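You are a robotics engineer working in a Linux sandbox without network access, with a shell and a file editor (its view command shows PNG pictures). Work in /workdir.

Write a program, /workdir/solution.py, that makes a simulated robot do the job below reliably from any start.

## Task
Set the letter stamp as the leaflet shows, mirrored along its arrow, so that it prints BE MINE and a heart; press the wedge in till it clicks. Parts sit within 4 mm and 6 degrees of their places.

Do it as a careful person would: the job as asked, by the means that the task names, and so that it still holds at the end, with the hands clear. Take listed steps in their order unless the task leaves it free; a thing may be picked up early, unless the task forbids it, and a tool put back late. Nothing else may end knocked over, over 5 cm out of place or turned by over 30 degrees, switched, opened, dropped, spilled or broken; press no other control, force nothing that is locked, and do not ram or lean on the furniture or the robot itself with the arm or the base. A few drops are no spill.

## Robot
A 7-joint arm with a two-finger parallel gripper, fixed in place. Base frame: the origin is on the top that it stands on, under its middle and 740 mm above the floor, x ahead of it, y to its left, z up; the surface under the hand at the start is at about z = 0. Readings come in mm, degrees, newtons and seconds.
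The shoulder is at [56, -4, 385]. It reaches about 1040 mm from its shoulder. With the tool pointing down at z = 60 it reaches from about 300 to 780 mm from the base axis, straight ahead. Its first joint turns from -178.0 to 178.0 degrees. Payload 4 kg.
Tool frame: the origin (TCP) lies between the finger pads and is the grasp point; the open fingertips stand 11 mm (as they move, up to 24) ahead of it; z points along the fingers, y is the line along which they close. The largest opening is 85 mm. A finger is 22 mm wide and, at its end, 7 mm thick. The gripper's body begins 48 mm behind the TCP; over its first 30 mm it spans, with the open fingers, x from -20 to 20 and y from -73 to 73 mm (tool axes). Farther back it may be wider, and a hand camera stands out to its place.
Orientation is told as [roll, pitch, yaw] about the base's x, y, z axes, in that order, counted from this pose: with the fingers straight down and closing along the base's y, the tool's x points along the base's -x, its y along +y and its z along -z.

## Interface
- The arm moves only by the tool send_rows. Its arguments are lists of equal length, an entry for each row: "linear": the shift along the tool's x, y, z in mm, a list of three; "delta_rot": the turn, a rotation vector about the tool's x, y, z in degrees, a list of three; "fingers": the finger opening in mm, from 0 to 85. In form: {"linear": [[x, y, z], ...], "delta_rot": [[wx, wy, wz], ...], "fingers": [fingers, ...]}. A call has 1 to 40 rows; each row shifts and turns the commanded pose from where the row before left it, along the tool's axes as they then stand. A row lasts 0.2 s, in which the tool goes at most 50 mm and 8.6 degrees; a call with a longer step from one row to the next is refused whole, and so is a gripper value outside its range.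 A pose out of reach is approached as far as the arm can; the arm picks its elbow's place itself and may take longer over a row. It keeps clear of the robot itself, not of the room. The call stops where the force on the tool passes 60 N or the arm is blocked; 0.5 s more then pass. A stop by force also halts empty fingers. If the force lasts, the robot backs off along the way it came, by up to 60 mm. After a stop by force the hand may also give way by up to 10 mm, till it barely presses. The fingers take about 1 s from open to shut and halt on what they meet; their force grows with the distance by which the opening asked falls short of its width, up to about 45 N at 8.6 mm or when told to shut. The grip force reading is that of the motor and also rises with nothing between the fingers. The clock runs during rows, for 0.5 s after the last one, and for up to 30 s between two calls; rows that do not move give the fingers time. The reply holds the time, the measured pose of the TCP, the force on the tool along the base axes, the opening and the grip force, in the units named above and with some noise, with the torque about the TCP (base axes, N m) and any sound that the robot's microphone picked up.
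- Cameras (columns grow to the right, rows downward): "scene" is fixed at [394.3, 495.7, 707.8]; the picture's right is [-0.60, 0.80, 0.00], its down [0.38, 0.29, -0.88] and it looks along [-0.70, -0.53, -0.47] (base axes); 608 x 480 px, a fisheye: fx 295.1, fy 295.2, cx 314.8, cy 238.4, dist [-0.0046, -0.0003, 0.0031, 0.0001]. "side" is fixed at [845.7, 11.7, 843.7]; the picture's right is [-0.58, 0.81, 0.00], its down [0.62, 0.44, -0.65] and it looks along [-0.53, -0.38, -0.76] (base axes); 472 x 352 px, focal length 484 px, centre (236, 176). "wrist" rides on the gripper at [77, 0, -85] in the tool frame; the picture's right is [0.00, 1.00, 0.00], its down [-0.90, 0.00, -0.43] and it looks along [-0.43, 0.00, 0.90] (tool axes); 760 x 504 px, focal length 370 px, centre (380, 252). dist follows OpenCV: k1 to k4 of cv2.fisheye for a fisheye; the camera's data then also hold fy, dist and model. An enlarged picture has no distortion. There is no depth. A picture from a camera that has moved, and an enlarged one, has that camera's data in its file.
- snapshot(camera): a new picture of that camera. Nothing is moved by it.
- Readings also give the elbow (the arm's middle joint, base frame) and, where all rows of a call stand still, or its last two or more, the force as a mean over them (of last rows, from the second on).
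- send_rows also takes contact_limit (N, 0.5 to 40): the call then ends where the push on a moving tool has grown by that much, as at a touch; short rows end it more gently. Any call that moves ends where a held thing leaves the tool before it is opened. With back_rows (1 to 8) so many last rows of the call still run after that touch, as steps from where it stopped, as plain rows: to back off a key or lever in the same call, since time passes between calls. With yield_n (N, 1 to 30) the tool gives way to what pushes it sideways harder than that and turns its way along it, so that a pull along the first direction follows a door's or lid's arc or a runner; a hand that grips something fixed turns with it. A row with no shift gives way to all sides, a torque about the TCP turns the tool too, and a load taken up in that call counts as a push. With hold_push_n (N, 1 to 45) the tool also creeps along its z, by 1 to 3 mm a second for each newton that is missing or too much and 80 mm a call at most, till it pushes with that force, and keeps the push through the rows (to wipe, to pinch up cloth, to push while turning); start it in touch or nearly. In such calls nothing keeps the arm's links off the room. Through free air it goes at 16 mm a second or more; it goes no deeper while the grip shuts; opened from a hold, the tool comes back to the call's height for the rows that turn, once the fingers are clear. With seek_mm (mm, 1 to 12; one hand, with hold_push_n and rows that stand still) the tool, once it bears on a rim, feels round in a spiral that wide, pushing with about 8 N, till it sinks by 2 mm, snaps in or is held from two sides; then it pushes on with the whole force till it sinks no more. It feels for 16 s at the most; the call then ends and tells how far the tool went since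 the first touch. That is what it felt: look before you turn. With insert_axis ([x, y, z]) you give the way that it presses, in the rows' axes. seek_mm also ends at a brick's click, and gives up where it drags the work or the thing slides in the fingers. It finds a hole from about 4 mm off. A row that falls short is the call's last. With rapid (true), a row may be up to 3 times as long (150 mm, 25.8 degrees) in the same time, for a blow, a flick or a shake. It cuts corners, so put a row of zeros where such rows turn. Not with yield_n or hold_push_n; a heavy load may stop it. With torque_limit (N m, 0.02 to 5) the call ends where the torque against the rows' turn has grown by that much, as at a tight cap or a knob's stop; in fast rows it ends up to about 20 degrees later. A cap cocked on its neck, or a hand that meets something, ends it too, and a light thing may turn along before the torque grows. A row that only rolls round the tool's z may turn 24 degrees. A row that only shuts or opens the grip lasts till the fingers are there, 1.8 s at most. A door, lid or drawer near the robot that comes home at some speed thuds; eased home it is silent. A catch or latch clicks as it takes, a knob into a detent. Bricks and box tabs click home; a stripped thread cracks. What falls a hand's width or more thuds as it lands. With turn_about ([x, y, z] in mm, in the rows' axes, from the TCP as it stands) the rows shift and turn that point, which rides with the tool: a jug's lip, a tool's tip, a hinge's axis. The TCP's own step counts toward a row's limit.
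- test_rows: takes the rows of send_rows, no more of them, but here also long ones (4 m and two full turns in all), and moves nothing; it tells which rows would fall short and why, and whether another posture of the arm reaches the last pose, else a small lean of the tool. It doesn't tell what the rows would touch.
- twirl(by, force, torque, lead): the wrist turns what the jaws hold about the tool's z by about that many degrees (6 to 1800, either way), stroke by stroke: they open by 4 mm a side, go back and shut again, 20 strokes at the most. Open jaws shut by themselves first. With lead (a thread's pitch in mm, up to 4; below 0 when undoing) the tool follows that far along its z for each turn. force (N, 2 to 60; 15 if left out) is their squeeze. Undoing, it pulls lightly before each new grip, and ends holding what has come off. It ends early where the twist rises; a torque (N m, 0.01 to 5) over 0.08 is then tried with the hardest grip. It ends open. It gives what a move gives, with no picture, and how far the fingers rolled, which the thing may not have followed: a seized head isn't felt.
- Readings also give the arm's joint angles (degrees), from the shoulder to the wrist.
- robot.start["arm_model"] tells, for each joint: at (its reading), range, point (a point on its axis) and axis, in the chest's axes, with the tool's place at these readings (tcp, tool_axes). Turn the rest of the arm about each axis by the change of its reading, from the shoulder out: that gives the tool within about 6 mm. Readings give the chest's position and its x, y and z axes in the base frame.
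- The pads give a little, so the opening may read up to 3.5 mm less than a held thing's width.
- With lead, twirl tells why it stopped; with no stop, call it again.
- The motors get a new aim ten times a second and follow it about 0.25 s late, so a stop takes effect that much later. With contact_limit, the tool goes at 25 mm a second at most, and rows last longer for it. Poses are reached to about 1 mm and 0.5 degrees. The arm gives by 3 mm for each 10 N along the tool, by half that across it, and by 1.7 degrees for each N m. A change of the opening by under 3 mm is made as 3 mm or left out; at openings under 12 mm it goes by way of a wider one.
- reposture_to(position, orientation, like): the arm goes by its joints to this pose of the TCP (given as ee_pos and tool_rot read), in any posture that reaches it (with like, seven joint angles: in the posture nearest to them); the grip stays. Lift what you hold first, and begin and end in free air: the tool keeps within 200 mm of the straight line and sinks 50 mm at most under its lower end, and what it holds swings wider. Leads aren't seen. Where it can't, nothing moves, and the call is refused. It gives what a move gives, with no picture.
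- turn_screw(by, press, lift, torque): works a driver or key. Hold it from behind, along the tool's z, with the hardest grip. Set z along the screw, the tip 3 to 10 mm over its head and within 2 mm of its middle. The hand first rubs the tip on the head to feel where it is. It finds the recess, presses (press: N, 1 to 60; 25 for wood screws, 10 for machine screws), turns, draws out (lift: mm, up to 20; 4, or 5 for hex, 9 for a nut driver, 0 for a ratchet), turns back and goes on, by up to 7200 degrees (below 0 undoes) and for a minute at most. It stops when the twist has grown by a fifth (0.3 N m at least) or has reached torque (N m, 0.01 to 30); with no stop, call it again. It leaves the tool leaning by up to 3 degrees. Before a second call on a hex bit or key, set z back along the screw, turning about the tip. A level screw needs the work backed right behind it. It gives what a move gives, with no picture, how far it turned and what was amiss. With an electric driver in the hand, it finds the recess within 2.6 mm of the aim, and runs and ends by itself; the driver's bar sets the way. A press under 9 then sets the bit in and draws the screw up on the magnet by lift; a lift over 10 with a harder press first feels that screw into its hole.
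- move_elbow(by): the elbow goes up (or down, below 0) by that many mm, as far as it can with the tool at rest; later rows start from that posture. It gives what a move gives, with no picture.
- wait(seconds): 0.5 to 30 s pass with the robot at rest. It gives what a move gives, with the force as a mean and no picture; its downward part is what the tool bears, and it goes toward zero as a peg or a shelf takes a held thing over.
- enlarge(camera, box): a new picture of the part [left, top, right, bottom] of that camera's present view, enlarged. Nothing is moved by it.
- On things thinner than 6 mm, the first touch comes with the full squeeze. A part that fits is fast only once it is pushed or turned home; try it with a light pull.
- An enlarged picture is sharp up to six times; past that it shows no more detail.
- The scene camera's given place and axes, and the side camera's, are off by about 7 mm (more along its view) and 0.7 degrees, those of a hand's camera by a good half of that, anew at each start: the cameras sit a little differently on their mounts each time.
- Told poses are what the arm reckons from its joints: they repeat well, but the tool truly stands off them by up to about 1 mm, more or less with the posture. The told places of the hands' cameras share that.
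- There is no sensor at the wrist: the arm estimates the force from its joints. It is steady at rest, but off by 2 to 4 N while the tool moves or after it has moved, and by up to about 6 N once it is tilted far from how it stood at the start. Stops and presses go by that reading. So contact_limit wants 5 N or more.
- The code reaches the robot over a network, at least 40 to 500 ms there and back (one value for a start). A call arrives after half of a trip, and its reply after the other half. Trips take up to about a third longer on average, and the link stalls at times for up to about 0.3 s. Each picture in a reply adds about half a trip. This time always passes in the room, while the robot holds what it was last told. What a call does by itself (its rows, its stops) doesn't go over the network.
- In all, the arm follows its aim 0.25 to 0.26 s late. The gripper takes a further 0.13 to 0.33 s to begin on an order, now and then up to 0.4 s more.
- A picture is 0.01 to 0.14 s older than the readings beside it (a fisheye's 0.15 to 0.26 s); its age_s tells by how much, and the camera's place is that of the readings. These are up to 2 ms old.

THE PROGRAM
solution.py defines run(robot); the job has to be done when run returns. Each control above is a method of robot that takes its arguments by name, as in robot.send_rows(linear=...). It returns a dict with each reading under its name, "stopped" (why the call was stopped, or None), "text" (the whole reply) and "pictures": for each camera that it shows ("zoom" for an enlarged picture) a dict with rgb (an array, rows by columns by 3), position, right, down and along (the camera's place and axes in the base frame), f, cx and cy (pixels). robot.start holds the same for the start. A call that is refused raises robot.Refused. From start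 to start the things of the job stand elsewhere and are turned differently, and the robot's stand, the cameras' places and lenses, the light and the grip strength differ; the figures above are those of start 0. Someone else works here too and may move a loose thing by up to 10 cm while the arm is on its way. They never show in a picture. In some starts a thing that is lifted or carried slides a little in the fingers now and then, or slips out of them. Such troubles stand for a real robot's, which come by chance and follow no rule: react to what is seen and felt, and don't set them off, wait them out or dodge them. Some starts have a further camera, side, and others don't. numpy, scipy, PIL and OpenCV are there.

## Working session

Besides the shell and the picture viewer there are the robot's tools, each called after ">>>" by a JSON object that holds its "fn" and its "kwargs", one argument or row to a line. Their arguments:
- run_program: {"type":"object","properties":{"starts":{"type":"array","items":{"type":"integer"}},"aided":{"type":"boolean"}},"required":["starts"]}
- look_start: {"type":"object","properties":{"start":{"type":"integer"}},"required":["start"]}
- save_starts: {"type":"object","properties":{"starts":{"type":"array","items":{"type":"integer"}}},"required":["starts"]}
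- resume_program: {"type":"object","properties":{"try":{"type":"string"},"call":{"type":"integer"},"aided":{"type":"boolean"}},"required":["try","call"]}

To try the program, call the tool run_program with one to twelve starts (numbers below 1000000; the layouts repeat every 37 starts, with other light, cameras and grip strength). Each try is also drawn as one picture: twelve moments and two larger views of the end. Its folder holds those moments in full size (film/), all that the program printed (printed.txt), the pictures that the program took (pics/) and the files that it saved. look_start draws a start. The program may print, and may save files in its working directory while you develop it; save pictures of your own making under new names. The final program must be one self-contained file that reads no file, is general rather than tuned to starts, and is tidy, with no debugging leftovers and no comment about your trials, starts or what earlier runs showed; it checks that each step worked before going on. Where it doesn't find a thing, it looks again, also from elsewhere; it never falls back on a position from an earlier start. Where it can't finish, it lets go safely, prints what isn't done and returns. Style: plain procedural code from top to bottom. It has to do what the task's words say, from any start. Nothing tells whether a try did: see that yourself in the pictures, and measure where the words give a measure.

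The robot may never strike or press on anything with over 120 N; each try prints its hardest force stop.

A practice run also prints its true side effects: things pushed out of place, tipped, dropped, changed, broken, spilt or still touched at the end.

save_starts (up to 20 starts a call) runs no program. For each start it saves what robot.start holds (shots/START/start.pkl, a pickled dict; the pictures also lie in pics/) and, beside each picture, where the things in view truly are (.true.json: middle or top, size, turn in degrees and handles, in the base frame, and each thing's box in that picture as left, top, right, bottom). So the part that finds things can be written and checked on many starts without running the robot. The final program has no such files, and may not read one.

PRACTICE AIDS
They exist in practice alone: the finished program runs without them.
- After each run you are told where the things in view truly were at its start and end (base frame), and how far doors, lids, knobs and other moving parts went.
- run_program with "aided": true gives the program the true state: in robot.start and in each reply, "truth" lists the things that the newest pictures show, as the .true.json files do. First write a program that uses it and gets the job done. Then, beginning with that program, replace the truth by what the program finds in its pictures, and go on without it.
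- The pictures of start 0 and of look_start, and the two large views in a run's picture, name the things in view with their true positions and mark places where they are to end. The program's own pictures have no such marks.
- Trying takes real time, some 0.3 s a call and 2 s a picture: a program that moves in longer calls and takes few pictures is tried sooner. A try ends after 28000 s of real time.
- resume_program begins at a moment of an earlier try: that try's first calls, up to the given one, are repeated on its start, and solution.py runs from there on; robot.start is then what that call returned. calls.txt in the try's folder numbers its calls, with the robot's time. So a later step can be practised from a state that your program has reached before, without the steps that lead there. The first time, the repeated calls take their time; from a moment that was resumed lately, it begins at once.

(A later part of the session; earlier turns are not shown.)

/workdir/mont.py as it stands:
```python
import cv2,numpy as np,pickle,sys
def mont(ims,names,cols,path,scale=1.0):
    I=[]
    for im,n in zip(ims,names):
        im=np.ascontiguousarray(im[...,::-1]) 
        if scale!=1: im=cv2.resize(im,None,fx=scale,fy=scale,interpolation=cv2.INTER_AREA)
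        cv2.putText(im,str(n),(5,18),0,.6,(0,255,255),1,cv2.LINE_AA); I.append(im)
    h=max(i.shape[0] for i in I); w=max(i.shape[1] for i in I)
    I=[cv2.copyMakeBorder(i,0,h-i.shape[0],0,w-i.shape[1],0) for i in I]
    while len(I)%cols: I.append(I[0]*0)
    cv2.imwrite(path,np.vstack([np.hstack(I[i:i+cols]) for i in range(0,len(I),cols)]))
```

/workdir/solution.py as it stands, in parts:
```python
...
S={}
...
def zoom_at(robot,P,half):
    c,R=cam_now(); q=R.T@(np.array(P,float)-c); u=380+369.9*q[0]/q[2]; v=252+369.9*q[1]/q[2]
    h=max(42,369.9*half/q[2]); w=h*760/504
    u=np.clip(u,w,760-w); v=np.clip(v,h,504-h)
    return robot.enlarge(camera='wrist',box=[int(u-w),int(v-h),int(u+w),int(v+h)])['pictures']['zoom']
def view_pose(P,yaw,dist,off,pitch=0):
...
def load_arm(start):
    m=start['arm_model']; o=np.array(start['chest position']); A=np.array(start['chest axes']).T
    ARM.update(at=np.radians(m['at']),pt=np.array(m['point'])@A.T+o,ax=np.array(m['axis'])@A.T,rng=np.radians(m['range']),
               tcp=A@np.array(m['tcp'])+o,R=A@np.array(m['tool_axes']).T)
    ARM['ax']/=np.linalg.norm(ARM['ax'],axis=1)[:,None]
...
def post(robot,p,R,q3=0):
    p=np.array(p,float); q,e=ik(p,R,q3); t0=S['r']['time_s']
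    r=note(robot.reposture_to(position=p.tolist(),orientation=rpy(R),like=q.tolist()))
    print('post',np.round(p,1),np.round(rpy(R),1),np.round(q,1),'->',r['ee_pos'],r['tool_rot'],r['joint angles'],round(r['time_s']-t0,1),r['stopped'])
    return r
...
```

```bash
cd /workdir && df -h . | tail -1 && rm -f glyph.pkl && mkdir -p src && cat > src/a_things.py <<'E'
"""Sets the letter stamp to print BE MINE and a heart, then presses its wedge home.

Poses are 4 x 4 matrices, lengths are in mm and angles in degrees. The holder's frame lies on the
table, with x against its arrow and y toward the leaflet. A part's frame has x across its letter,
y up its letter and z out of its face, so a part that is set has the holder's axes.
"""
import itertools

import cv2
import numpy as np
from numpy.linalg import inv, norm
from scipy.ndimage import gaussian_filter1d
from scipy.optimize import least_squares
from scipy.spatial.transform import Rotation

# ------------------------------------------------------------------------------------ the things

ORDER = ["B", "E", "spacer", "M", "I", "N", "E", "heart", "wedge"]
SIZES = {"B": (21, 30, 24), "E": (18, 30, 24), "M": (31, 30, 24), "I": (11, 30, 24),
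         "N": (24, 30, 24), "heart": (28, 30, 24), "L": (16, 30, 24), "O": (26, 30, 24),
         "spacer": (14, 30, 20), "wedge": (12, 20, 22)}
RELIEF = 2
GLYPHS = {
    "B": [[(-6.8, 9.8), (-8.1, 7.4), (-8.1, 4.8), (-7.1, 2.8), (-5.1, 1.1), (-7.8, -0.6),
           (-8.9, -3.2), (-8.9, -5.9), (-7.8, -8.8), (-6.4, -10.3), (-3.4, -11.4), (9, -11.4),
           (9, -7.5), (6.8, -7.4), (6.8, 7.4), (9, 7.5), (9, 11.4), (-3.1, 11.4), (-4.9, 10.9)],
          [(-4.1, -3), (-2.7, -1.6), (2.3, -1.6), (2.3, -7.3), (-2.7, -7.3), (-4.3, -5.2)],
          [(-3.3, 6.4), (-1.6, 7.4), (2.3, 7.4), (2.3, 2.2), (-2, 2.2), (-3.6, 4.1)]],
    "E": [[(7.3, 11.4), (-6.7, 11.4), (-6.9, 4.8), (-4.3, 4.6), (-3, 7.5), (1.6, 7.5), (1.6, 2.1),
           (-6, 2.1), (-6, -1.8), (1.6, -1.8), (1.6, -7.4), (-3.3, -7.4), (-4.3, -4.4),
           (-7.2, -4.6), (-6.7, -11.4), (7.3, -11.4), (7.3, -7.5), (5.6, -7.3), (5.6, 7.3),
           (7.3, 7.5)]],
    "M": [[(13.9, 11.4), (7.3, 11.4), (0, -2.6), (-7.3, 11.4), (-13.9, 11.4), (-13.9, 7.5),
           (-11.3, 7.2), (-11.3, -7.2), (-13.6, -7.6), (-13.6, -11.4), (-5, -11.4), (-5, -7.6),
           (-7, -7.2), (-7, 1.4), (-1.2, -9.5), (1.2, -9.5), (7, 1.4), (7, -7.2), (5, -7.6),
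           (5, -11.4), (13.6, -11.4), (13.6, -7.6), (11.3, -7.2), (11.3, 7.2), (13.9, 7.5)]],
    "I": [[(4, 11.4), (-4, 11.4), (-4, 7.6), (-2, 7.3), (-2, -7.3), (-4, -7.6), (-4, -11.4),
           (4, -11.4), (4, -7.6), (2, -7.3), (2, 7.3), (4, 7.6)]],
    "N": [[(-10.3, 11.4), (-10.3, 7.6), (-8.3, 7.2), (-8.3, -11.4), (-5.9, -11.4), (4.4, 2.5),
           (4.4, -7.2), (1.9, -7.6), (1.9, -11.4), (9.9, -11.4), (9.9, -7.6), (7.9, -7.2),
           (7.9, 7.2), (10.2, 7.6), (10.2, 11.4), (5.3, 11.4), (-4.4, -1.7), (-4.4, 7.2),
           (-1.8, 7.6), (-1.8, 11.4)]],
    "heart": [[(0, 5.5), (-3.3, 8.9), (-6.5, 10.1), (-9, 9.5), (-11.4, 6.7), (-11.8, 3.7),
               (-10.9, 0.7), (-8.6, -2.5), (0, -11.3), (8.6, -2.5), (10.9, 0.7), (11.8, 3.7),
               (11.4, 6.7), (9, 9.5), (6.5, 10.1), (3.3, 8.9)]],
    "L": [[(-1, 11.4), (-1, 7.6), (1.2, 7.2), (1.2, -7.3), (-3, -7.3), (-3.5, -3.2), (-6.4, -3.4),
           (-6, -11.4), (6.3, -11.4), (6.3, -7.6), (4.7, -7.2), (4.7, 7.2), (6.3, 7.6),
           (6.3, 11.4)]],
    "O": [[(11.5 * np.cos(a), 11.5 * np.sin(a)) for a in np.radians(range(0, 360, 20))],
          [(6.8 * np.cos(a), -7.4 * np.sin(a)) for a in np.radians(range(0, 360, 30))]],
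}
BOARD_X, BOARD_Y, BOARD_TOP = 320, 140, 8
HOLDER_X, HOLDER_Y, HOLDER_TOP = 103.7, 33.2, 25
CHANNEL_X, CHANNEL_Y, CHANNEL_FLOOR = 89.8, 15.5, 14
ARROW = [(89.8, -27.2), (89.8, -22.9), (67.7, -22.9), (67.7, -19.8), (57.2, -25.1), (67.7, -30.3),
         (67.7, -27.2)]
LEAFLET_X, LEAFLET_LENGTH, LEAFLET_LEAN = 210, 297, 63
GREEN = (-0.23, 0.13)

UPPER_ARM, FOREARM, HAND = 420.8, 314.3, 309.5
PAD = 11
CAMERA_PLACE, CAMERA_TILT, CAMERA_F, PICTURE = (77, 0, -85), 25.5, 369.9, (760, 504)


class Setback(Exception):
    """A step did not work; the job goes on from a fresh look."""


# -------------------------------------------------------------------------------------- geometry

def frame(rotation=np.eye(3), position=(0, 0, 0)):
    pose = np.eye(4)
    pose[:3, :3], pose[:3, 3] = rotation, position
    return pose


def shift(x=0, y=0, z=0):
    return frame(position=(x, y, z))


def turn(x=0, y=0, z=0):
    return frame(cv2.Rodrigues(np.radians([x, y, z], dtype=float))[0])


def turn_of(pose):
    return Rotation.from_matrix(pose[..., :3, :3]).as_rotvec(degrees=True)


def yaw_of(pose):
    return np.degrees(np.arctan2(pose[1, 0], pose[0, 0]))


def unit(vectors):
    return vectors / np.maximum(norm(vectors, axis=-1, keepdims=True), 1e-9)


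def carry(pose, points):
    return np.asarray(points, float) @ pose[:3, :3].T + pose[:3, 3]


def nudged(poses, steps):
    """The poses, shifted and turned about their own origins along the base's axes."""
    result = poses.copy()
    result[..., :3, 3] += steps[..., :3]
    turns = Rotation.from_rotvec(steps[..., 3:], degrees=True).as_matrix()
    result[..., :3, :3] = turns @ poses[..., :3, :3]
    return result


def apart(first, second):
    """The distance and the angle between two poses."""
    between = inv(first) @ second
    cosine = np.clip((np.trace(between) - 2) / 2, -1, 1)
    return norm(between[:3, 3]), np.degrees(np.arccos(cosine))


def box(pose, xs, ys, zs):
    """A box, as its middle's pose and its half sizes, from its extents in the given frame."""
    extents = np.array([xs, ys, zs], float)
    return pose @ shift(*extents.mean(1)), np.ptp(extents, axis=1) / 2


def stacked(boxes):
    return np.array([pose for pose, _ in boxes]), np.array([half for _, half in boxes])


def clearance(poses, riding, standing):
    """The least gap, up to 30, between boxes that ride on any of the poses and standing boxes."""
    own, own_half = stacked(riding)
    own = (np.array(poses)[:, None] @ own).reshape(-1, 4, 4)
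    own_half = np.tile(own_half, (len(poses), 1))
    other, other_half = stacked(standing)
    offsets = own[:, None, :3, 3] - other[:, :3, 3]
    outside = np.abs(np.einsum("bji,abj->abi", other[:, :3, :3], offsets)) - other_half
    i, j = np.nonzero(norm(np.maximum(outside, 0), axis=2) < norm(own_half, axis=1)[:, None] + 30)
    first, second = own[i, :3, :3], other[j, :3, :3]
    sides = [first.transpose(0, 2, 1), second.transpose(0, 2, 1)]
    crossed = unit(np.cross(sides[0][:, :, None], sides[1][:, None])).reshape(-1, 9, 3)
    axes = np.concatenate(sides + [crossed], axis=1)
    gaps = (np.abs(axes @ offsets[i, j, :, None]) - np.abs(axes @ first) @ own_half[i, :, None]
            - np.abs(axes @ second) @ other_half[j, :, None])
    return gaps.max(axis=1).min(initial=30)


def hidden(eye, points, boxes):
    """Tells for each point whether one of the boxes lies between the eye and it."""
    result = np.zeros(len(points), bool)
    for pose, half in boxes:
        start = (eye - pose[:3, 3]) @ pose[:3, :3]
        rays = pose[:3, :3].T @ (points - eye).T + 1e-9
        near, far = (-half - start)[:, None] / rays, (half - start)[:, None] / rays
        enters, leaves = np.minimum(near, far).max(0), np.maximum(near, far).min(0)
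        result |= (enters < leaves) & (enters < 1) & (leaves > 0)
    return result


# ---------------------------------------------------------------------------------------- models

def sample_edges(edges, step):
    """Points along edges that are given by their two ends and the normals of their two faces."""
    points, directions, normals = [], [], []
    for start, end, faces in edges:
        span = np.subtract(end, start)
        count = max(1, round(norm(span) / step))
        for share in (np.arange(count) + 0.5) / count:
            points.append(start + span * (0.05 + 0.9 * share))
            directions.append(unit(span))
            normals.append(faces)
    return {"points": np.array(points), "directions": np.array(directions),
            "normals": np.array(normals, float)}


def outline(corners, z):
    """The edges of a level figure."""
    return [((*corners[i - 1], z), (*corner, z), [(0, 0, 1)] * 2)
            for i, corner in enumerate(corners)]


def solid(levels):
    """The faces and edges of a solid whose sections are rectangles (z, half x, half y)."""
    rings = [[(x, -y, z), (x, y, z), (-x, y, z), (-x, -y, z)] for z, x, y in levels]
    faces = [rings[0][::-1], rings[-1]]
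    for low, high in zip(rings, rings[1:]):
        faces += [[low[i - 1], low[i], high[i], high[i - 1]] for i in range(4)]
    shared = {}
    for face in faces:
        normal = unit(np.cross(np.subtract(face[1], face[0]), np.subtract(face[2], face[1])))
        for i in range(4):
            shared.setdefault(tuple(sorted([face[i - 1], face[i]])), []).append(normal)
    edges = [(*ends, normals) for ends, normals in shared.items()]
    return np.array(faces, float), edges


def holder_model():
    edges = solid([(BOARD_TOP + 1, HOLDER_X, HOLDER_Y), (HOLDER_TOP, HOLDER_X, HOLDER_Y)])[1]
    edges += outline(ARROW, HOLDER_TOP + 0.4)
    for side in (-1, 1):
        clip = [(-CHANNEL_X, 10.6), (-78.9, 10.6), (-78.9, 15.3), (-CHANNEL_X, 15.3)]
        edges += outline([(x, side * y) for x, y in clip], HOLDER_TOP)
    return sample_edges(edges, 2.5)


HOLDER_EDGES = holder_model()
E
cat > src/b_arm.py <<'E'


# --------------------------------------------------------------------------------------- the arm

DOWN = turn(y=180)
CAMERA = shift(*CAMERA_PLACE) @ turn(y=-CAMERA_TILT) @ turn(z=90)


def tip_of(opening):
    """How far the fingertips stand ahead of the TCP."""
    return np.sqrt(57.5 ** 2 - (37 - (85 - np.clip(opening, 0, 85)) / 2) ** 2) - 33


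def hand_boxes(opening, narrowest=None, pose=np.eye(4)):
    """The boxes of the hand, with the room that its fingers need to shut to the narrowest."""
    half, tip = opening / 2, tip_of(opening)
    inner = half if narrowest is None else narrowest / 2
    end = max(tip, tip_of(2 * inner))
    boxes = [box(pose, (-20, 20), (-73, 73), (-100, -45)),
             box(pose, (-56, 97), (-17, 17), (-120, -88)),
             box(pose, (35, 80), (-47, 47), (-165, -138)),
             box(pose, (-45, 45), (-45, 45), (-HAND - 45, -100))]
    for side in (-1, 1):
        for x, y, z in [(PAD, (inner, half + 7.5), (tip - 38, end)),
                        (PAD, (half + 4, half + 14), (tip - 38, tip - 5)),
                        (18, (0, half + 32), (tip - 62, tip - 38))]:
            boxes.append(box(pose, (-x, x), side * np.array(y), z))
    return boxes


def part_box(kind, pose, margin=0):
    return pose, np.array(SIZES[kind]) / 2 + margin


def holder_boxes(pose, margin=0):
    x, y, z = HOLDER_X + margin, HOLDER_Y + margin, (0, HOLDER_TOP + margin)
    boxes = [box(pose, (-x, x), (-y, y), (0, CHANNEL_FLOOR))]
    for side in (-1, 1):
        boxes.append(box(pose, (-x, x), (side * CHANNEL_Y, side * y), z))
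        boxes.append(box(pose, (side * CHANNEL_X, side * x), (-y, y), z))
    return boxes


def tall_boxes(job):
    """The robot's own stand and, once they are found, the leaflet and the wall behind it."""
    base = np.eye(4)
    boxes = [box(base, (-100, 148), (-155, 235), (0, 108)),
             box(base, (0, 120), (-60, 60), (0, 450)),
             box(base, (-90, -20), (137, 207), (0, 1200))]
    if "leaflet" in job:
        sheet = job["leaflet"] @ turn(x=LEAFLET_LEAN)
        width = LEAFLET_X + 7
        boxes.append(box(sheet, (-width, width), (-5, LEAFLET_LENGTH + 7), (-60, 4)))
        boxes.append(box(job["leaflet"], (-width, width), (60, 160), (0, 120)))
        boxes.append(box(job["leaflet"], (-900, 900), (170, 400), (0, 1200)))
    return boxes


def room_boxes(job, without=None):
    """Everything that the hand has to keep off."""
    boxes = tall_boxes(job) + [box(np.eye(4), (-2000, 2000), (-2000, 2000), (-100, 0))]
    if "holder" in job:
        boxes.append(box(job["board"], (-BOARD_X, BOARD_X), (-BOARD_Y, BOARD_Y), (0, BOARD_TOP)))
        boxes += holder_boxes(job["holder"])
    return boxes + [part_box(part["kind"], part["pose"])
                    for part in job["parts"] if part is not without]


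def joints_for(job, pose):
    """The joint angles for a pose of the tool, with the elbow up; None if it is out of reach."""
    wrist = pose[:3, 3] - HAND * pose[:3, 2] - job["shoulder"]
    span, out = norm(wrist), norm(wrist[:2])
    if not 265 < span < 721 or out < 130:
        return None
    elbow = np.arccos((span ** 2 - UPPER_ARM ** 2 - FOREARM ** 2) / (2 * UPPER_ARM * FOREARM))
    lift = np.arctan2(out, wrist[2]) - np.arctan2(FOREARM * np.sin(elbow),
                                                  UPPER_ARM + FOREARM * np.cos(elbow))
    swing, lift, elbow = np.degrees([np.arctan2(wrist[1], wrist[0]), lift, elbow])
    hand = turn(y=-lift - elbow) @ turn(z=-swing) @ pose
    twist, bend, roll = np.degrees([np.arctan2(-hand[1, 2], hand[0, 2]),
                                    np.arccos(np.clip(hand[2, 2], -1, 1)),
                                    np.arctan2(hand[2, 1], hand[2, 0])])
    if not 14 < bend < 110 or abs(twist) > 125:
        return None
    return np.array([swing, lift, 0, elbow, twist, bend, roll])


def reachable(job, poses):
    for pose in poses:
        joints = joints_for(job, pose)
        if joints is None or abs(joints[6]) > 160:
            return False
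    return True


def take_reading(job, reply):
    rotation = Rotation.from_euler("xyz", reply["tool_rot"], degrees=True).as_matrix()
    job["reply"], job["tool"] = reply, frame(rotation @ DOWN[:3, :3], reply["ee_pos"])


def send(job, poses, step=40, rest=2, **options):
    """Leads the commanded pose through the poses; returns why it stopped short, or None."""
    rows, aim = [], job["aim"]
    for pose in poses:
        distance, angle = apart(aim, pose)
        count = int(max(distance / step, angle / 8)) + 1
        stride, twist = (pose[:3, 3] - aim[:3, 3]) / count, turn_of(inv(aim) @ pose) / count
        for _ in range(count):
            along = stride @ aim[:3, :3]
            aim = aim @ shift(*along) @ turn(*twist)
            rows.append((along.tolist(), twist.tolist(), aim))
    rows += [([0, 0, 0], [0, 0, 0], aim)] * rest
    for first in range(0, len(rows), 40):
        linear, twists, aims = zip(*rows[first:first + 40])
        reply = job["robot"].send_rows(linear=list(linear), delta_rot=list(twists),
                                       fingers=[job["fingers"]] * len(linear), **options)
        take_reading(job, reply)
        job["aim"] = aims[-1]
        distance, angle = apart(job["aim"], job["tool"])
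        if reply["stopped"] or distance > 6 or angle > 4:
            job["aim"] = job["tool"]
            return reply["stopped"] or "the arm fell short of its aim"
    return None


def set_fingers(job, opening):
    job["fingers"] = float(np.clip(opening, 0, 85))
    send(job, [], rest=1)
    send(job, [], rest=2)


def trim(job, goal):
    """Takes out what is left between the tool's measured pose and the goal."""
    for _ in range(2):
        distance, angle = apart(job["tool"], goal)
        if distance > 0.3 or angle > 0.25:
            send(job, [job["aim"] @ inv(job["tool"]) @ goal])


def curve(start, goal, long_way, bulge, power):
    """Poses from start to goal that bulge out of the straight line and turn early or late."""
    between = goal[:3, :3] @ start[:3, :3].T
    spin = np.degrees(np.arctan2(between[1, 0] - between[0, 1], between[0, 0] + between[1, 1]))
    spin -= np.copysign(360, spin) * long_way
    lean = turn_of(inv(start) @ turn(z=-spin) @ goal)
    stride = goal[:3, 3] - start[:3, 3]
    count = int(max((norm(stride) + 2 * norm(bulge)) / 30, (abs(spin) + norm(lean)) / 7)) + 1
    poses = []
    for share in np.arange(1, count + 1) / count:
        pose = turn(z=spin * share ** power) @ start @ turn(*lean * share ** power)
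        pose[:3, 3] = start[:3, 3] + stride * share + bulge * np.sin(np.pi * share)
        poses.append(pose)
    return poses


def followable(job, poses):
    """Tells whether the arm can go through the poses without running into a joint's end."""
    joints = [joints_for(job, pose) for pose in poses]
    if any(angles is None for angles in joints):
        return False
    rolls = [job["reply"]["joint angles"][6]] + [angles[6] for angles in joints]
    rolls = np.abs(np.unwrap(rolls, period=360))
    return rolls[-1] < 180 and rolls.max() <= max(168, rolls[1] + 10)


def route(job, goal):
    """A clear way from the present pose to the goal, or None."""
    start, room = job["aim"], room_boxes(job, job["held"])
    riding = hand_boxes(job["reply"]["opening"])
    if job["held"]:
        riding.append(part_box(job["held"]["kind"], job["held"]["in_hand"]))
    wanted = min(10, clearance([start, goal], riding, room) - 0.5)
    for attempt in range(240):
        bulge = job["random"].normal(size=3) * min(attempt // 2 * 4, 130)
        bulge[2] = min(abs(bulge[2]), max(0, 330 - max(start[2, 3], goal[2, 3])))
        power = 1 if attempt < 20 else job["random"].uniform(0.6, 2.5)
        poses = curve(start, goal, attempt % 2, bulge, power)
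        if followable(job, poses) and clearance(poses, riding, room) > wanted:
            return poses
    return None


def travel(job, goal):
    """Takes the tool to a pose through free air."""
    poses = route(job, goal)
    if poses is None:
        raise Setback("there is no clear way for the hand")
    stopped = send(job, poses)
    if stopped:
        raise Setback(stopped)
E
cat > src/c_see.py <<'E'


# -------------------------------------------------------------------------------------- pictures

def make_view(job, picture):
    axes = np.array([picture["right"], picture["down"], picture["along"]]).T
    told = frame(Rotation.from_matrix(axes).as_matrix(), picture["position"])
    logs = np.log(cv2.GaussianBlur(picture["rgb"].astype(np.float32), (0, 0), 0.8) + 8)
    hand = hand_boxes(job["reply"]["opening"], pose=job["tool"])
    return {"told": told, "eye": told @ job["mount"], "f": picture["f"],
            "centre": np.array([picture["cx"], picture["cy"]]) - 0.5,
            "logs": logs + job["balance"],
            "hand": [(pose, half + 1.5) for pose, half in hand[:1] + hand[4:]]}


def snapshot(job):
    return make_view(job, job["robot"].snapshot(camera="wrist")["pictures"]["wrist"])


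def close_up(job, point, radius):
    """An enlarged picture of what lies within the radius round a point."""
    ray = carry(inv(job["tool"] @ CAMERA @ job["mount"]), point)
    size = np.array(PICTURE)
    half = size / 2 * np.clip(2 * CAMERA_F * radius / ray[2] / size[1], 0.17, 1)
    middle = np.clip(size / 2 + CAMERA_F * ray[:2] / ray[2], half, size - half)
    corners = [int(round(value)) for value in (*(middle - half), *(middle + half))]
    return make_view(job, job["robot"].enlarge(camera="wrist", box=corners)["pictures"]["zoom"])


def project(view, points):
    rays = (points - view["eye"][:3, 3]) @ view["eye"][:3, :3]
    return rays[..., :2] / np.maximum(rays[..., 2:], 1) * view["f"] + view["centre"]


def ground_points(view, pixels, z):
    """Where the rays through the pixels come down to the height z."""
    rays = np.insert((pixels - view["centre"]) / view["f"], 2, 1, axis=-1) @ view["eye"][:3, :3].T
    eye = view["eye"][:3, 3]
    return eye + rays * (z - eye[2]) / np.minimum(rays[..., 2:], -0.05)


def unhidden(view, boxes, z=0):
    """A map of the picture that is 0 where the hand or one of the boxes is seen, and else 1."""
    height, width = view["logs"].shape[:2]
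    pixels = np.dstack(np.meshgrid(np.arange(0, width, 4), np.arange(0, height, 4))) + 1.5
    points = ground_points(view, pixels, z).reshape(-1, 3)
    covered = hidden(view["eye"][:3, 3], points, view["hand"] + boxes).reshape(pixels.shape[:2])
    return cv2.resize(np.float32(~covered), (width, height), interpolation=cv2.INTER_NEAREST)


def sample(view, layer, points):
    """What a map of the picture holds at rows of points; 0 outside the picture."""
    return cv2.remap(layer, project(view, points).astype(np.float32), None, cv2.INTER_LINEAR)


def hues(view):
    """The logarithms of red over green and of green over blue."""
    logs = cv2.GaussianBlur(view["logs"], (0, 0), 1)
    return logs[..., 0] - logs[..., 1], logs[..., 1] - logs[..., 2]


def greenness(view):
    return np.clip((-0.1 - hues(view)[0]) / 0.04, -1, 1)


def find_edges(edges, view, pose, reach):
    """For the model's visible edge points: the way across, how far the edge is, how clear it is."""
    eye = view["eye"][:3, 3]
    points = carry(pose, edges["points"])
    rays = unit(points - eye)
    seen = (np.einsum("nij,nj->ni", edges["normals"], rays @ pose[:3, :3]) < -0.12).any(1)
    seen &= (np.abs(project(view, points) - np.array(PICTURE) / 2) < np.array(PICTURE) / 2 - 4).all(1)
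    seen[seen] = ~hidden(eye, points[seen], view["hand"] + view.get("screens", []))
    points, along = points[seen], edges["directions"][seen] @ pose[:3, :3].T
    across = unit(np.cross(rays[seen], along))
    if not len(points):
        return points, across, np.zeros(0), np.zeros(0)
    pitch = max(norm(pose[:3, 3] - eye) / view["f"], reach / 12)
    offsets = np.arange(-int(reach / pitch) - 4, int(reach / pitch) + 5) * pitch
    middles = project(view, points)
    sideways, lengthways = (project(view, points + way) - middles for way in (across, along))
    pixels = (middles[:, None, None] + sideways[:, None, None] * offsets[:, None, None]
              + lengthways[:, None, None] * np.linspace(-0.7, 0.7, 5)[:, None])
    profiles = cv2.remap(view["logs"], pixels.reshape(len(points), -1, 2).astype(np.float32), None,
                         cv2.INTER_LINEAR, borderMode=cv2.BORDER_REPLICATE)
    profiles = profiles.reshape(len(points), -1, 5, 3).mean(2)
    slopes = 2.5 * norm(gaussian_filter1d(profiles, 1, axis=1, order=1, mode="nearest"), axis=2)
    peaks = (slopes[:, 1:-1] >= slopes[:, :-2]) & (slopes[:, 1:-1] >= slopes[:, 2:])
    merit = peaks * np.minimum(slopes[:, 1:-1], 0.25) * np.exp(-(offsets[1:-1] / reach) ** 2)
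    best = merit.argmax(1) + 1
    before, peak, after = (slopes[np.arange(len(points)), best + i] for i in (-1, 0, 1))
    fraction = np.clip(0.5 * (before - after) / np.minimum(before - 2 * peak + after, -1e-9), -1, 1)
    return points, across, offsets[best] + pitch * fraction, np.clip((peak - 0.03) / 0.1, 0, 1)


def align(edges, views, pose, reaches, freedom):
    """Draws a pose onto the edges in the views, within the freedom of its shifts and turns.

    Each view may be off by a little. Returns the pose and the share of its edges that were found.
    """
    stiffness = np.r_[freedom, [0.3] * 3 * len(views)] ** -2.0
    state = np.zeros(len(stiffness))
    for reach in reaches:
        blocks, gaps, weights = [], [], []
        for i, view in enumerate(views):
            own = slice(6 + 3 * i, 9 + 3 * i)
            seen = nudged(pose, state[:6] + np.r_[state[own], 0, 0, 0])
            points, across, gap, weight = find_edges(edges, view, seen, reach)
            block = np.zeros((len(points), len(state)))
            block[:, :3] = block[:, own] = across
            block[:, 3:6] = np.radians(np.cross(points - seen[:3, 3], across))
            blocks.append(block)
            gaps.append(gap)
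            weights.append(weight)
        slopes, gaps, weights = np.vstack(blocks), np.concatenate(gaps), np.concatenate(weights)
        step = np.zeros(len(state))
        for width in (0.6, 0.6, 0.4, 0.3, 0.3):
            trust = weights / (1 + ((gaps - slopes @ step) / (reach * width)) ** 2) ** 2
            weighted = slopes.T * trust / (0.5 * reach) ** 2
            step = np.linalg.solve(weighted @ slopes + np.diag(stiffness),
                                   weighted @ gaps - stiffness * state)
        state += step
    found = weights * np.exp(-((gaps - slopes @ step) / (0.5 * reach)) ** 2)
    return nudged(pose, state[:6]), found.sum() / max(len(found), 20)


def viewpoint(point, distance, rotation, ahead, aside):
    """The tool's pose from which the camera sees the point at these angles from the fingers."""
    ray = rotation[:3, :3] @ unit(np.append(np.tan(np.radians([-ahead, aside])), 1))
    return frame(rotation[:3, :3], point - distance * ray - rotation[:3, :3] @ CAMERA_PLACE), ray


def bearing(job, point):
    offset = point[:2] - job["shoulder"][:2]
    return np.degrees(np.arctan2(offset[1], offset[0]))


def face(job, point, distance, earlier=(), slant=30):
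    """Takes the camera to where it sees the point, from another side than the earlier views."""
    others = [unit(point - view["eye"][:3, 3]) for view in earlier]
    options = []
    for lean, spin in itertools.product((0, -20, 20, -40, -60), range(40, 321, 20)):
        rotation = turn(z=bearing(job, point)) @ turn(y=lean) @ turn(z=spin) @ DOWN
        effort = abs(lean) / 20 + apart(job["aim"], rotation)[1] / 50
        for ahead, aside in itertools.product((5, 16, 27), (-28, -14, 0, 14, 28)):
            pose, ray = viewpoint(point, distance, rotation, ahead, aside)
            spread = min([np.degrees(np.arccos(min(ray @ other, 1))) for other in others] + [55])
            cost = (effort + norm(pose[:3, 3] - job["aim"][:3, 3]) / 200 - spread / 4
                    + abs(np.degrees(np.arccos(-ray[2])) - slant) / 6)
            options.append((cost, pose))
    hand, room = hand_boxes(job["reply"]["opening"]), room_boxes(job)
    for _, pose in sorted(options, key=lambda option: option[0]):
        if (70 < pose[2, 3] < 335 and reachable(job, [pose]) and clearance([pose], hand, room) > 15
                and not hidden((pose @ CAMERA)[:3, 3], point[None], tall_boxes(job))[0]
                and route(job, pose)):
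            travel(job, pose)
            return
    raise Setback("there is no place to look from")


# --------------------------------------------------------------------- the holder and the leaflet

def level_grid(pose, reach, cell, z):
    steps = np.arange(-reach, reach + 1, cell)
    xs, ys = np.meshgrid(steps, steps)
    return carry(pose, np.dstack([xs, ys, np.full(xs.shape, z)]))


def best_rectangle(evidence, grid, half_x, half_y):
    """The pose of the rectangle that holds the most evidence, and the mean evidence within it."""
    middle = len(grid) // 2
    cells = int(np.hypot(half_x, half_y) / norm(grid[0, 1] - grid[0, 0])) + 1
    window = grid[middle - cells:middle + cells + 1, middle - cells:middle + cells + 1]
    best = (-1, None)
    for yaw in range(0, 180, 3):
        local = np.abs(carry(turn(z=-yaw), window - grid[middle, middle]))
        kernel = np.float32((local[..., 0] < half_x) & (local[..., 1] < half_y))
        means = cv2.filter2D(evidence, -1, kernel / kernel.sum(), borderType=cv2.BORDER_CONSTANT)
        if means.max() > best[0]:
            best = means.max(), shift(*grid.reshape(-1, 3)[means.argmax(), :2]) @ turn(z=yaw)
    return best[1], best[0]


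def find_board(job):
    """Finds the green board, and returns a view of all of it."""
    start = job["aim"]
    send(job, [shift(z=max(0, 320 - start[2, 3])) @ start])
    grid = level_grid(np.eye(4), 1300, 10, BOARD_TOP)
    evidence = np.zeros(grid.shape[:2], np.float32)
    for _ in range(10):
        view = snapshot(job)
        evidence += sample(view, greenness(view) * unhidden(view, []), grid)
        board, share = best_rectangle(np.clip(evidence, -1, 1), grid, BOARD_X, BOARD_Y)
        if share > 0.6 and norm(project(view, board[:3, 3]) - view["centre"] + (0, 75)) < 60:
            job["board"] = board
            return view
        if share > 0.05:
            options = [viewpoint(board[:3, 3], 415, turn(z=yaw_of(board) + spin) @ DOWN, 14, 0)[0]
                       for spin in (90, 270, 60, 120, 240, 300, 0, 180)]
        else:
            options = [nudged(job["aim"], np.array([0, 0, 0, 0, 0, spin])) for spin in (85, 130)]
        options = [pose for pose in options if reachable(job, [pose])]
        if options:
            travel(job, options[0])
    raise Setback("the green board is not to be seen")


def balance_colours(job, view):
    """Sets the gains that give the board its true green."""
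    grid = level_grid(job["board"], 120, 5, BOARD_TOP)
    green = sample(view, greenness(view), grid) > 0
    red, blue = (np.median(sample(view, hue, grid)[green]) for hue in hues(view))
    gains = np.float32([GREEN[0] - red, 0, blue - GREEN[1]])
    job["balance"] = job["balance"] + gains
    view["logs"] += gains


def find_holder(job, view):
    """Finds the holder on the board, and which way round it lies."""
    grid = level_grid(job["board"], 360, 3, HOLDER_TOP - 5)
    local = np.abs(carry(inv(job["board"]), grid))
    on_board = (local[..., 0] < BOARD_X - 10) & (local[..., 1] < BOARD_Y - 10)
    evidence = np.where(on_board, -sample(view, greenness(view) * unhidden(view, []), grid), -0.5)
    rough, share = best_rectangle(np.float32(evidence), grid, HOLDER_X, HOLDER_Y)
    if share < 0.6:
        raise Setback("the holder is not to be seen")
    rough = align(HOLDER_EDGES, [view], rough, (8, 6, 4, 3, 2), (10, 10, 5, 0.5, 0.5, 10))[0]
    brightness = []
    for pose in (rough, rough @ turn(z=180)):
        shaft = carry(pose, [[(x, ARROW[4][1], HOLDER_TOP) for x in range(64, 88, 2)]])
        brightness.append(sample(view, view["logs"], shaft).mean())
    if abs(brightness[0] - brightness[1]) < 0.15:
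        raise Setback("the holder's arrow is not to be seen")
    job["holder"] = shift(*rough[:2, 3]) @ turn(z=yaw_of(rough) + 180 * np.argmax(brightness))
    if job["holder"][:3, 0] @ job["board"][:3, 0] < 0:
        job["board"] = job["board"] @ turn(z=180)


def calibrate(job):
    """Finds how the camera sits on its mount, by looking at the holder from all round."""
    middle = carry(job["holder"], (0, 0, HOLDER_TOP))
    stations = [(45, 0), (112, -22), (112, 22), (180, 0), (248, -22), (248, 22), (315, 0)]
    if job["reply"]["joint angles"][6] > 0:
        stations.reverse()
    sightings = []
    for spin, aside in stations:
        pose = viewpoint(middle, 215, turn(z=bearing(job, middle) + spin) @ DOWN, 17, aside)[0]
        if not reachable(job, [pose]) or not route(job, pose):
            continue
        travel(job, pose)
        view = close_up(job, middle, 100)
        seen = align(HOLDER_EDGES, [view], job["holder"], (14, 12, 8, 5), (15, 15, 8, 1, 1, 5))[0]
        seen, found = align(HOLDER_EDGES, [view], seen, (3, 2, 1.5, 1, 0.8), (5, 5, 5, 2, 2, 2))
        if found > 0.45:
            sightings.append((view["told"], inv(view["eye"]) @ seen))
    if len(sightings) < 4:
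        raise Setback("the holder was not seen from enough sides")

    def poses_of(values):
        return (shift(*values[:3]) @ turn(*values[3:6]),
                job["holder"] @ shift(*values[6:9]) @ turn(z=values[9]))

    def misfit(values):
        mount, holder = poses_of(values)
        errors = [values[:3] / 4, values[3:6] / 0.4, [holder[2, 3] / 0.3]]
        for told, relative in sightings:
            between = shift(z=-HOLDER_TOP) @ inv(holder) @ told @ mount @ relative @ shift(z=HOLDER_TOP)
            errors += [between[:3, 3] / 0.3, turn_of(between) / (0.3, 0.2, 0.1)]
        return np.concatenate(errors)

    values = least_squares(misfit, np.zeros(10), loss="soft_l1", f_scale=2).x
    job["mount"], job["holder"] = poses_of(values)


def measure_board(job, views):
    """Sets the board's pose by its rim."""
    corners = [(-BOARD_X, -BOARD_Y), (BOARD_X, -BOARD_Y), (BOARD_X, BOARD_Y), (-BOARD_X, BOARD_Y)]
    rim = sample_edges(outline(corners, BOARD_TOP), 10)
    views = [dict(view, logs=cv2.merge([0.1 * greenness(view)] * 3)) for view in views]
    job["board"] = align(rim, views, job["board"], (20, 12, 6, 3), (20, 20, 0.01, 0.01, 0.01, 5))[0]


def find_leaflet(job, views):
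    """Finds the foot of the leaflet, where its white margin meets the table."""
    lean = turn(x=LEAFLET_LEAN)
    foot = np.linspace(-LEAFLET_X + 5, LEAFLET_X - 5, 24)
    paper = [(x, 5, 0) for x in foot]
    table = [(x, -9, 0) for x in foot]
    for side, height in itertools.product((-1, 1), np.linspace(8, 70, 8)):
        paper.append((side * (LEAFLET_X - 5), height, 0))
        table.append((side * (LEAFLET_X + 7), height, 0))
    points = carry(lean, paper + table)
    signs = np.repeat([1, -1], len(paper)) / len(paper)
    shifts = np.array(list(itertools.product(range(-260, 261, 4), range(120, 261, 3), [0])))
    layers = []
    for view in views:
        red, yellow = hues(view)
        layers.append(np.clip((0.2 - np.abs(red) - np.abs(yellow)) / 0.1, -1, 1) * unhidden(view, []))
    best = (0.5, None)
    for yaw in range(-9, 10):
        placed = carry(job["board"], carry(turn(z=yaw), points) + shifts[:, None])
        white = np.clip(sum(sample(view, layer, placed) for view, layer in zip(views, layers)), -1, 1)
        scores = white @ signs
        if scores.max() > best[0]:
            best = scores.max(), job["board"] @ shift(*shifts[scores.argmax()]) @ turn(z=yaw)
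    if best[1] is None:
        raise Setback("the leaflet is not to be seen")
    job["leaflet"] = best[1]


def start_job(robot):
    start = robot.start
    arm = np.array(start["arm_model"]["point"]) @ start["chest axes"] + start["chest position"]
    job = {"robot": robot, "shoulder": np.array([*arm[0, :2], arm[1, 2]]), "fingers": 85.0,
           "mount": np.eye(4), "balance": np.zeros(3, np.float32), "parts": [], "held": None,
           "random": np.random.default_rng(1)}
    take_reading(job, start)
    job["aim"] = job["tool"]
    return job


def overview(job):
    """Views of the whole board and what lies round it."""
    views = []
    for x, y in ((-230, 40), (0, 60), (230, 40), (230, -70), (0, -70), (-230, -70)):
        face(job, carry(job["board"], (x, y, 0)), 380, slant=15)
        views.append(snapshot(job))
    return views
E
cat > src/h_collect.py <<'E'


import pickle, time, traceback
LOG = []
_make_view = make_view
def make_view(job, picture):
    v = _make_view(job, picture)
    LOG.append({k: x for k, x in v.items() if k != 'logs'} | {'balance': job['balance'].copy(), 'tag': job.get('tag'), 'q': job['reply']['joint angles'], 'tool': job['tool']})
    return v
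TRUTH = []
class Spy:
    def __init__(s, r): s.r = r; s.start = r.start; s.Refused = r.Refused; s.note(r.start)
    def note(s, reply):
        for t in reply.get('truth') or []:
            for i, u in enumerate(TRUTH):
                if u['name'] == t['name'] and (norm(np.subtract(u['centre'], t['centre'])) < 20 or 'letter e' not in t['name']): TRUTH[i] = t; break
            else: TRUTH.append(t)
        return reply
    def __getattr__(s, n): return lambda **k: s.note(getattr(s.r, n)(**k))
def run(robot):
    job = start_job(Spy(robot)); t0 = time.process_time()
    try:
        job['tag'] = 'board'; view = find_board(job); balance_colours(job, view); find_holder(job, view); find_leaflet(job, [view])
        job['leaflet0'] = job['leaflet']
        job['tag'] = 'cal'; calibrate(job)
        job['tag'] = 'over'; views = overview(job); measure_board(job, views); find_leaflet(job, views)
        things = [t for t in TRUTH if 'block' in t['name'] or 'wedge' in t['name']]
        while things:
            t = min(things, key=lambda t: norm(t['centre'] - job['aim'][:3, 3])); things.remove(t)
            job['tag'] = t; vs = []; p = np.array(t['centre']) + job['random'].normal(size=3) * 3
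            for i in range(3):
                face(job, p, 200, vs); vs.append(close_up(job, p, 40))
    except Exception:
        print(traceback.format_exc()[-600:])
    print(job['reply']['time_s'], round(time.process_time() - t0), len(LOG), len(TRUTH))
    pickle.dump({'views': LOG, 'truth': TRUTH, 'job': {k: v for k, v in job.items() if k != 'robot'}}, open('out.pkl', 'wb'))
E
cat src/a_things.py src/b_arm.py src/c_see.py src/h_collect.py > solution.py; python3 - <<'E'
import pickle,numpy as np,time
import solution as S
from solution import *
class R: pass
for s in (0,5,7,10,16):
    r=R();r.start=pickle.load(open(f'shots/{s}/start.pkl','rb'));job=start_job(r)
    print(job['shoulder'],joints_for(job,job['tool']).round(),r.start['joint angles'])
    v=S.make_view(job,r.start['pictures']['wrist']);print(apart(v['told'],job['tool']@CAMERA))
    t=time.time();grid=level_grid(np.eye(4),1300,10,8);e=sample(v,greenness(v)*unhidden(v,[]),grid);b,sh=best_rectangle(e,grid,320,140);print(b[:2,3],yaw_of(b),sh,time.time()-t)
    t=time.time();print(len(route(job,viewpoint(b[:3,3],415,turn(z=yaw_of(b)+90)@DOWN,14,0)[0]) or []),time.time()-t)
m=unhidden(v,[]);cv2.imwrite('pics/a.png',(r.start['pictures']['wrist']['rgb'][...,::-1]*(1+(1-m[...,None])*np.array([0,0,1.5]))).clip(0,255))
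E
```

```text
/dev/vda        252G  1.8G   80G   3% /
[ 6.020e+01 -1.000e-01  3.849e+02] [ -48.   30.    0.   96.   -0.   54. -132.] [-44.2, 30.1, 5.3, 95.8, -3.3, 54.3, -129.3]
(np.float64(1.1916375287812184), np.float64(0.10521329597474523))
[ 310. -330.] 0.0 0.3616068 0.2643442153930664
13 0.003603219985961914
[ 6.000e+01 -1.200e-02  3.848e+02] [ 69.  30.   0.  90.  -0.  60. 110.] [64.7, 30.1, -7.1, 89.6, 4.1, 60.5, 107.1]
(np.float64(1.248196778893102), np.float64(0.06085836369472521))
[370. -10.] 45.0 0.1494601 0.2667422294616699
33 0.00847005844116211
[ 5.990e+01 -1.120e-01  3.849e+02] [  4.  31.   0.  91.   0.  57. 176.] [-29.1, 45.2, -59.5, 89.8, 41.1, 68.9, 141.7]
(np.float64(2.0012135904391397), np.float64(0.1639120780199708))
[540. 150.] 45.0 0.45362973 0.2569918632507324
33 0.007093906402587891
[6.010e+01 1.000e-01 3.846e+02] [ 33.  28.   0.  79.   0.  73. 147.] [22.1, 28.9, -17.5, 78.8, 8.7, 73.5, 140.0]
(np.float64(1.4491376746189826), np.float64(0.034862611380266674))
[330. 520.] 90.0 0.23803101 0.24797558784484863
26 0.00683903694152832
[ 6.010e+01 -7.600e-02  3.851e+02] [-91.  22.   0. 101.   0.  57. -89.] [-88.0, 22.2, 4.5, 101.3, -2.0, 56.7, -86.9]
(np.float64(1.2580903439712654), np.float64(0.056267219568622365))
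[ 140. -530.] 135.0 0.41558194 0.24418330192565918
33 0.0070645809173583984[ WARN:0@2.120] global loadsave.cpp:1063 imwrite_ Unsupported depth image for selected encoder is fallbacked to CV_8U.
```

View /workdir/pics/a.png

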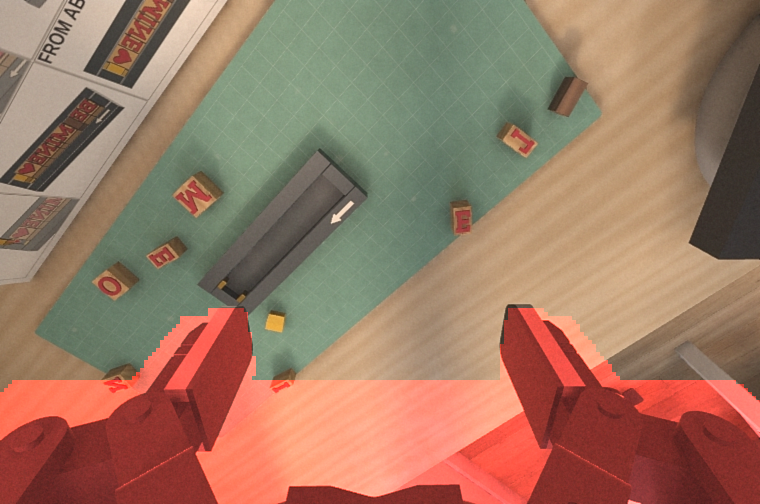

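```bash
cd /workdir && python3 - <<'E'
p='src/b_arm.py';s=open(p).read()
s=s.replace("""                        (18, (0, half + 32), (tip - 62, tip - 38))]:""","""                        (16, (half + 2, half + 32), (tip - 62, tip - 36)),
                        (20, (10, half + 10), (-60, tip - 45))]:""")
open(p,'w').write(s)
E
cat src/a_things.py src/b_arm.py src/c_see.py src/h_collect.py > solution.py
```

```text
(no output)
```

>>> {"fn": "run_program", "kwargs": {
  "starts": [3,10,20],
  "aided": true
}}

```text
start 3: the program ran to its end; ended at 167 s after 98 calls; force stops 0; side effects: none; picture: runs/010_start3/film.png
truly, at the start (base frame, mm): letter b block middle [865.0, 166.0, 11.0], turned -56.0 degrees; letter e block middle [431.0, 211.0, 9.0], turned -118.0 degrees; dark spacer block middle [381.0, -151.0, 18.0], turned 133.0 degrees; letter m block middle [605.0, -33.0, 20.0], turned -118.0 degrees; letter i block middle [587.0, 297.0, 20.0], turned 145.0 degrees; letter n block middle [774.0, 312.0, 20.0], turned 149.0 degrees; letter e block middle [686.0, 245.0, 20.0], turned 152.0 degrees; heart block middle [285.0, -50.0, 20.0], turned 142.0 degrees; yellow wedge middle [473.0, 236.0, 6.0], turned 53.0 degrees; stamp holder middle [563.0, 103.0, 17.0], turned -135.0 degrees; green project board middle [564.0, 105.0, 4.0], turned -135.0 degrees; letter l block middle [324.0, -1.0, 20.0], turned -123.0 degrees; letter o block middle [752.0, 150.0, 20.0], turned -145.0 degrees; letter stamp leaflet middle [760.0, -70.0, 133.0], turned -135.0 degrees
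truly, at the end (base frame, mm): letter b block middle [865.0, 166.0, 11.0], turned -56.0 degrees; letter e block middle [431.0, 211.0, 9.0], turned -118.0 degrees; dark spacer block middle [381.0, -151.0, 18.0], turned 133.0 degrees; letter m block middle [605.0, -33.0, 20.0], turned -118.0 degrees; letter i block middle [587.0, 297.0, 20.0], turned 145.0 degrees; letter n block middle [774.0, 312.0, 20.0], turned 149.0 degrees; letter e block middle [686.0, 245.0, 20.0], turned 152.0 degrees; heart block middle [285.0, -50.0, 20.0], turned 142.0 degrees; yellow wedge middle [473.0, 236.0, 6.0], turned 53.0 degrees; letter o block middle [752.0, 150.0, 20.0], turned -145.0 degrees; stamp holder middle [563.0, 103.0, 17.0], turned -135.0 degrees; green project board middle [564.0, 105.0, 4.0], turned -135.0 degrees; letter stamp leaflet middle [760.0, -70.0, 133.0], turned -135.0 degrees
167.0 8 48 16

start 10: the program ran to its end; ended at 159 s after 97 calls; force stops 0; side effects: none; picture: runs/010_start10/film.png
truly, at the start (base frame, mm): letter b block middle [235.0, 727.0, 20.0], turned -170.0 degrees; letter e block middle [226.0, 214.0, 20.0], turned 37.0 degrees; dark spacer block middle [207.0, 334.0, 18.0], turned 34.0 degrees; letter m block middle [422.0, 573.0, 20.0], turned -107.0 degrees; letter i block middle [186.0, 651.0, 20.0], turned -176.0 degrees; letter n block middle [446.0, 829.0, 20.0], turned -97.0 degrees; letter e block middle [452.0, 455.0, 20.0], turned -128.0 degrees; heart block middle [450.0, 205.0, 20.0], turned 26.0 degrees; yellow wedge middle [181.0, 718.0, 13.0], turned -166.0 degrees; letter stamp leaflet middle [591.0, 487.0, 133.0], turned -89.0 degrees; letter l block middle [230.0, 278.0, 20.0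], turned -78.0 degrees
truly, at the end (base frame, mm): letter b block middle [235.0, 727.0, 20.0], turned -170.0 degrees; letter e block middle [226.0, 214.0, 20.0], turned 37.0 degrees; dark spacer block middle [207.0, 334.0, 18.0], turned 34.0 degrees; letter m block middle [422.0, 573.0, 20.0], turned -107.0 degrees; letter i block middle [186.0, 651.0, 20.0], turned -176.0 degrees; letter n block middle [446.0, 829.0, 20.0], turned -97.0 degrees; letter e block middle [452.0, 455.0, 20.0], turned -128.0 degrees; heart block middle [450.0, 205.0, 20.0], turned 26.0 degrees; yellow wedge middle [181.0, 718.0, 13.0], turned -166.0 degrees; letter o block middle [425.0, 688.0, 20.0], turned -100.0 degrees; stamp holder middle [325.0, 521.0, 17.0], turned -90.0 degrees; green project board middle [325.0, 523.0, 4.0], turned -90.0 degrees; letter stamp leaflet middle [591.0, 487.0, 133.0], turned -89.0 degrees
158.9 8 48 16

start 20: the program ran to its end; ended at 197 s after 100 calls; force stops 0; side effects: none; picture: runs/010_start20/film.png
truly, at the start (base frame, mm): letter b block middle [631.0, 377.0, 12.0], turned -131.0 degrees; letter e block middle [429.0, 250.0, 17.0], turned 51.0 degrees; dark spacer block middle [359.0, 85.0, 18.0], turned -70.0 degrees; letter m block middle [395.0, -173.0, 20.0], turned 49.0 degrees; letter i block middle [693.0, 240.0, 20.0], turned 25.0 degrees; letter n block middle [670.0, 185.0, 20.0], turned 58.0 degrees; letter e block middle [590.0, 96.0, 20.0], turned 134.0 degrees; heart block middle [177.0, -71.0, 20.0], turned -97.0 degrees; yellow wedge middle [723.0, 196.0, 14.0], turned 69.0 degrees; stamp holder middle [457.0, 68.0, 17.0], turned -135.0 degrees; green project board middle [458.0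, 69.0, 4.0], turned -135.0 degrees; letter o block middle [646.0, 115.0, 20.0], turned -145.0 degrees
truly, at the end (base frame, mm): letter b block middle [631.0, 377.0, 12.0], turned -131.0 degrees; letter e block middle [429.0, 250.0, 17.0], turned 51.0 degrees; dark spacer block middle [359.0, 85.0, 18.0], turned -70.0 degrees; letter m block middle [395.0, -173.0, 20.0], turned 49.0 degrees; letter i block middle [693.0, 240.0, 20.0], turned 25.0 degrees; letter n block middle [670.0, 185.0, 20.0], turned 58.0 degrees; letter e block middle [590.0, 96.0, 20.0], turned 134.0 degrees; heart block middle [177.0, -71.0, 20.0], turned -97.0 degrees; yellow wedge middle [723.0, 196.0, 14.0], turned 69.0 degrees; letter l block middle [218.0, -37.0, 20.0], turned -123.0 degrees; stamp holder middle [457.0, 68.0, 17.0], turned -135.0 degrees; green project board middle [458.0, 69.0, 4.0], turned -135.0 degrees; letter stamp leaflet middle [627.0, -138.0, 133.0], turned -137.0 degrees; folded pink t-shirt middle [68.0, -377.0, 10.0], turned -136.0 degrees; folded white t-shirt middle [63.0, -378.0, 31.0], turned -134.0 degrees; letter o block middle [646.0, 115.0, 20.0], turned -145.0 degrees
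196.4 8 48 16
```

```bash
cd /workdir && cat > dev/data.py <<'E'
import pickle,glob,cv2,numpy as np
def load(run):
    o=pickle.load(open(run+'/out.pkl','rb'))
    files=[f for f in sorted(glob.glob(run+'/pics/*.png')) if not f.split('/')[-1].startswith('000')]
    assert len(files)==len(o['views']),(len(files),len(o['views']))
    for v,f in zip(o['views'],files): v['file']=f
    return o
def full(v):
    rgb=cv2.imread(v['file'])[...,::-1].copy()
    return dict(v,rgb=rgb,logs=np.log(cv2.GaussianBlur(rgb.astype(np.float32),(0,0),.8)+8)+v['balance'])
KIND={'letter b block':'B','letter e block':'E','letter m block':'M','letter i block':'I','letter n block':'N','letter l block':'L','letter o block':'O','heart block':'heart','dark spacer block':'spacer','yellow wedge':'wedge'}
E
cat > dev/chk.py <<'E'
import sys;sys.path.insert(0,'.')
from solution import *
from dev.data import *
np.set_printoptions(precision=2,suppress=True,linewidth=200)
for run in sys.argv[1:]:
    o=load(run);j=o['job'];T={t['name']:t for t in o['truth']}
    def err(P,n,off=(0,0,0)):
        t=T[n];return np.r_[carry(inv(P),t['centre'])[:2]-off[:2],(t['yaw']-yaw_of(P)+180)%360-180].round(1)
    rel=np.array([(inv(v['tool'])@v['told'])[:3,3] for v in o['views']]);q=np.array([v['q'] for v in o['views']])
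    print(run[5:],'H',err(j['holder'],'stamp holder'),j['holder'][2,3].round(1),'B',err(j['board'],'green project board'),'L',err(j['leaflet0'],'letter stamp leaflet'),err(j['leaflet'],'letter stamp leaflet'),'M',j['mount'][:3,3].round(1),turn_of(j['mount']),'rel',rel.mean(0).round(1),rel.std(0).max().round(2),'j3',abs(q[3:,2]).max())
E
python3 dev/chk.py runs/010_*; python3 - <<'E'
from dev.data import *
from mont import mont
o=load('runs/010_start3');V=[full(v) for v in o['views']]
mont([v['rgb'] for v in V],[v['tag'] if isinstance(v['tag'],str) else KIND[v['tag']['name']] for v in V],8,'pics/a.png',.31)
E
```

```text
010_start10 H [-0.4 -0.9  0. ] 0.0 B [-0.1  0.4  0. ] L [ 4.7 99.9  0. ] [-0.3 92.4  1. ] M [-2.3 -4.8  1.6] [ 0.09  0.2  -0.03] rel [ 76.9   0.1 -84.3] 0.86 j3 39.8
010_start20 H [ 0.3 -0.7 -0.1] 0.0 B [ 1.   0.9 -0.1] L [177.  103.2  -2. ] [ 3.6 90.   0.9] M [-0.8 -2.9  0.5] [-0.64 -0.15  0.09] rel [ 76.7   0.2 -84.4] 0.69 j3 45.2
010_start3 H [1.1 0.4 0.1] -0.0 B [0.3 1.8 0.1] L [ 78.8 102.6   0. ] [ 3.4 93.1  1.1] M [-2.7  0.2 -7.9] [-0.06  0.12 -0.34] rel [ 76.8  -0.1 -84.4] 0.76 j3 54.4
```

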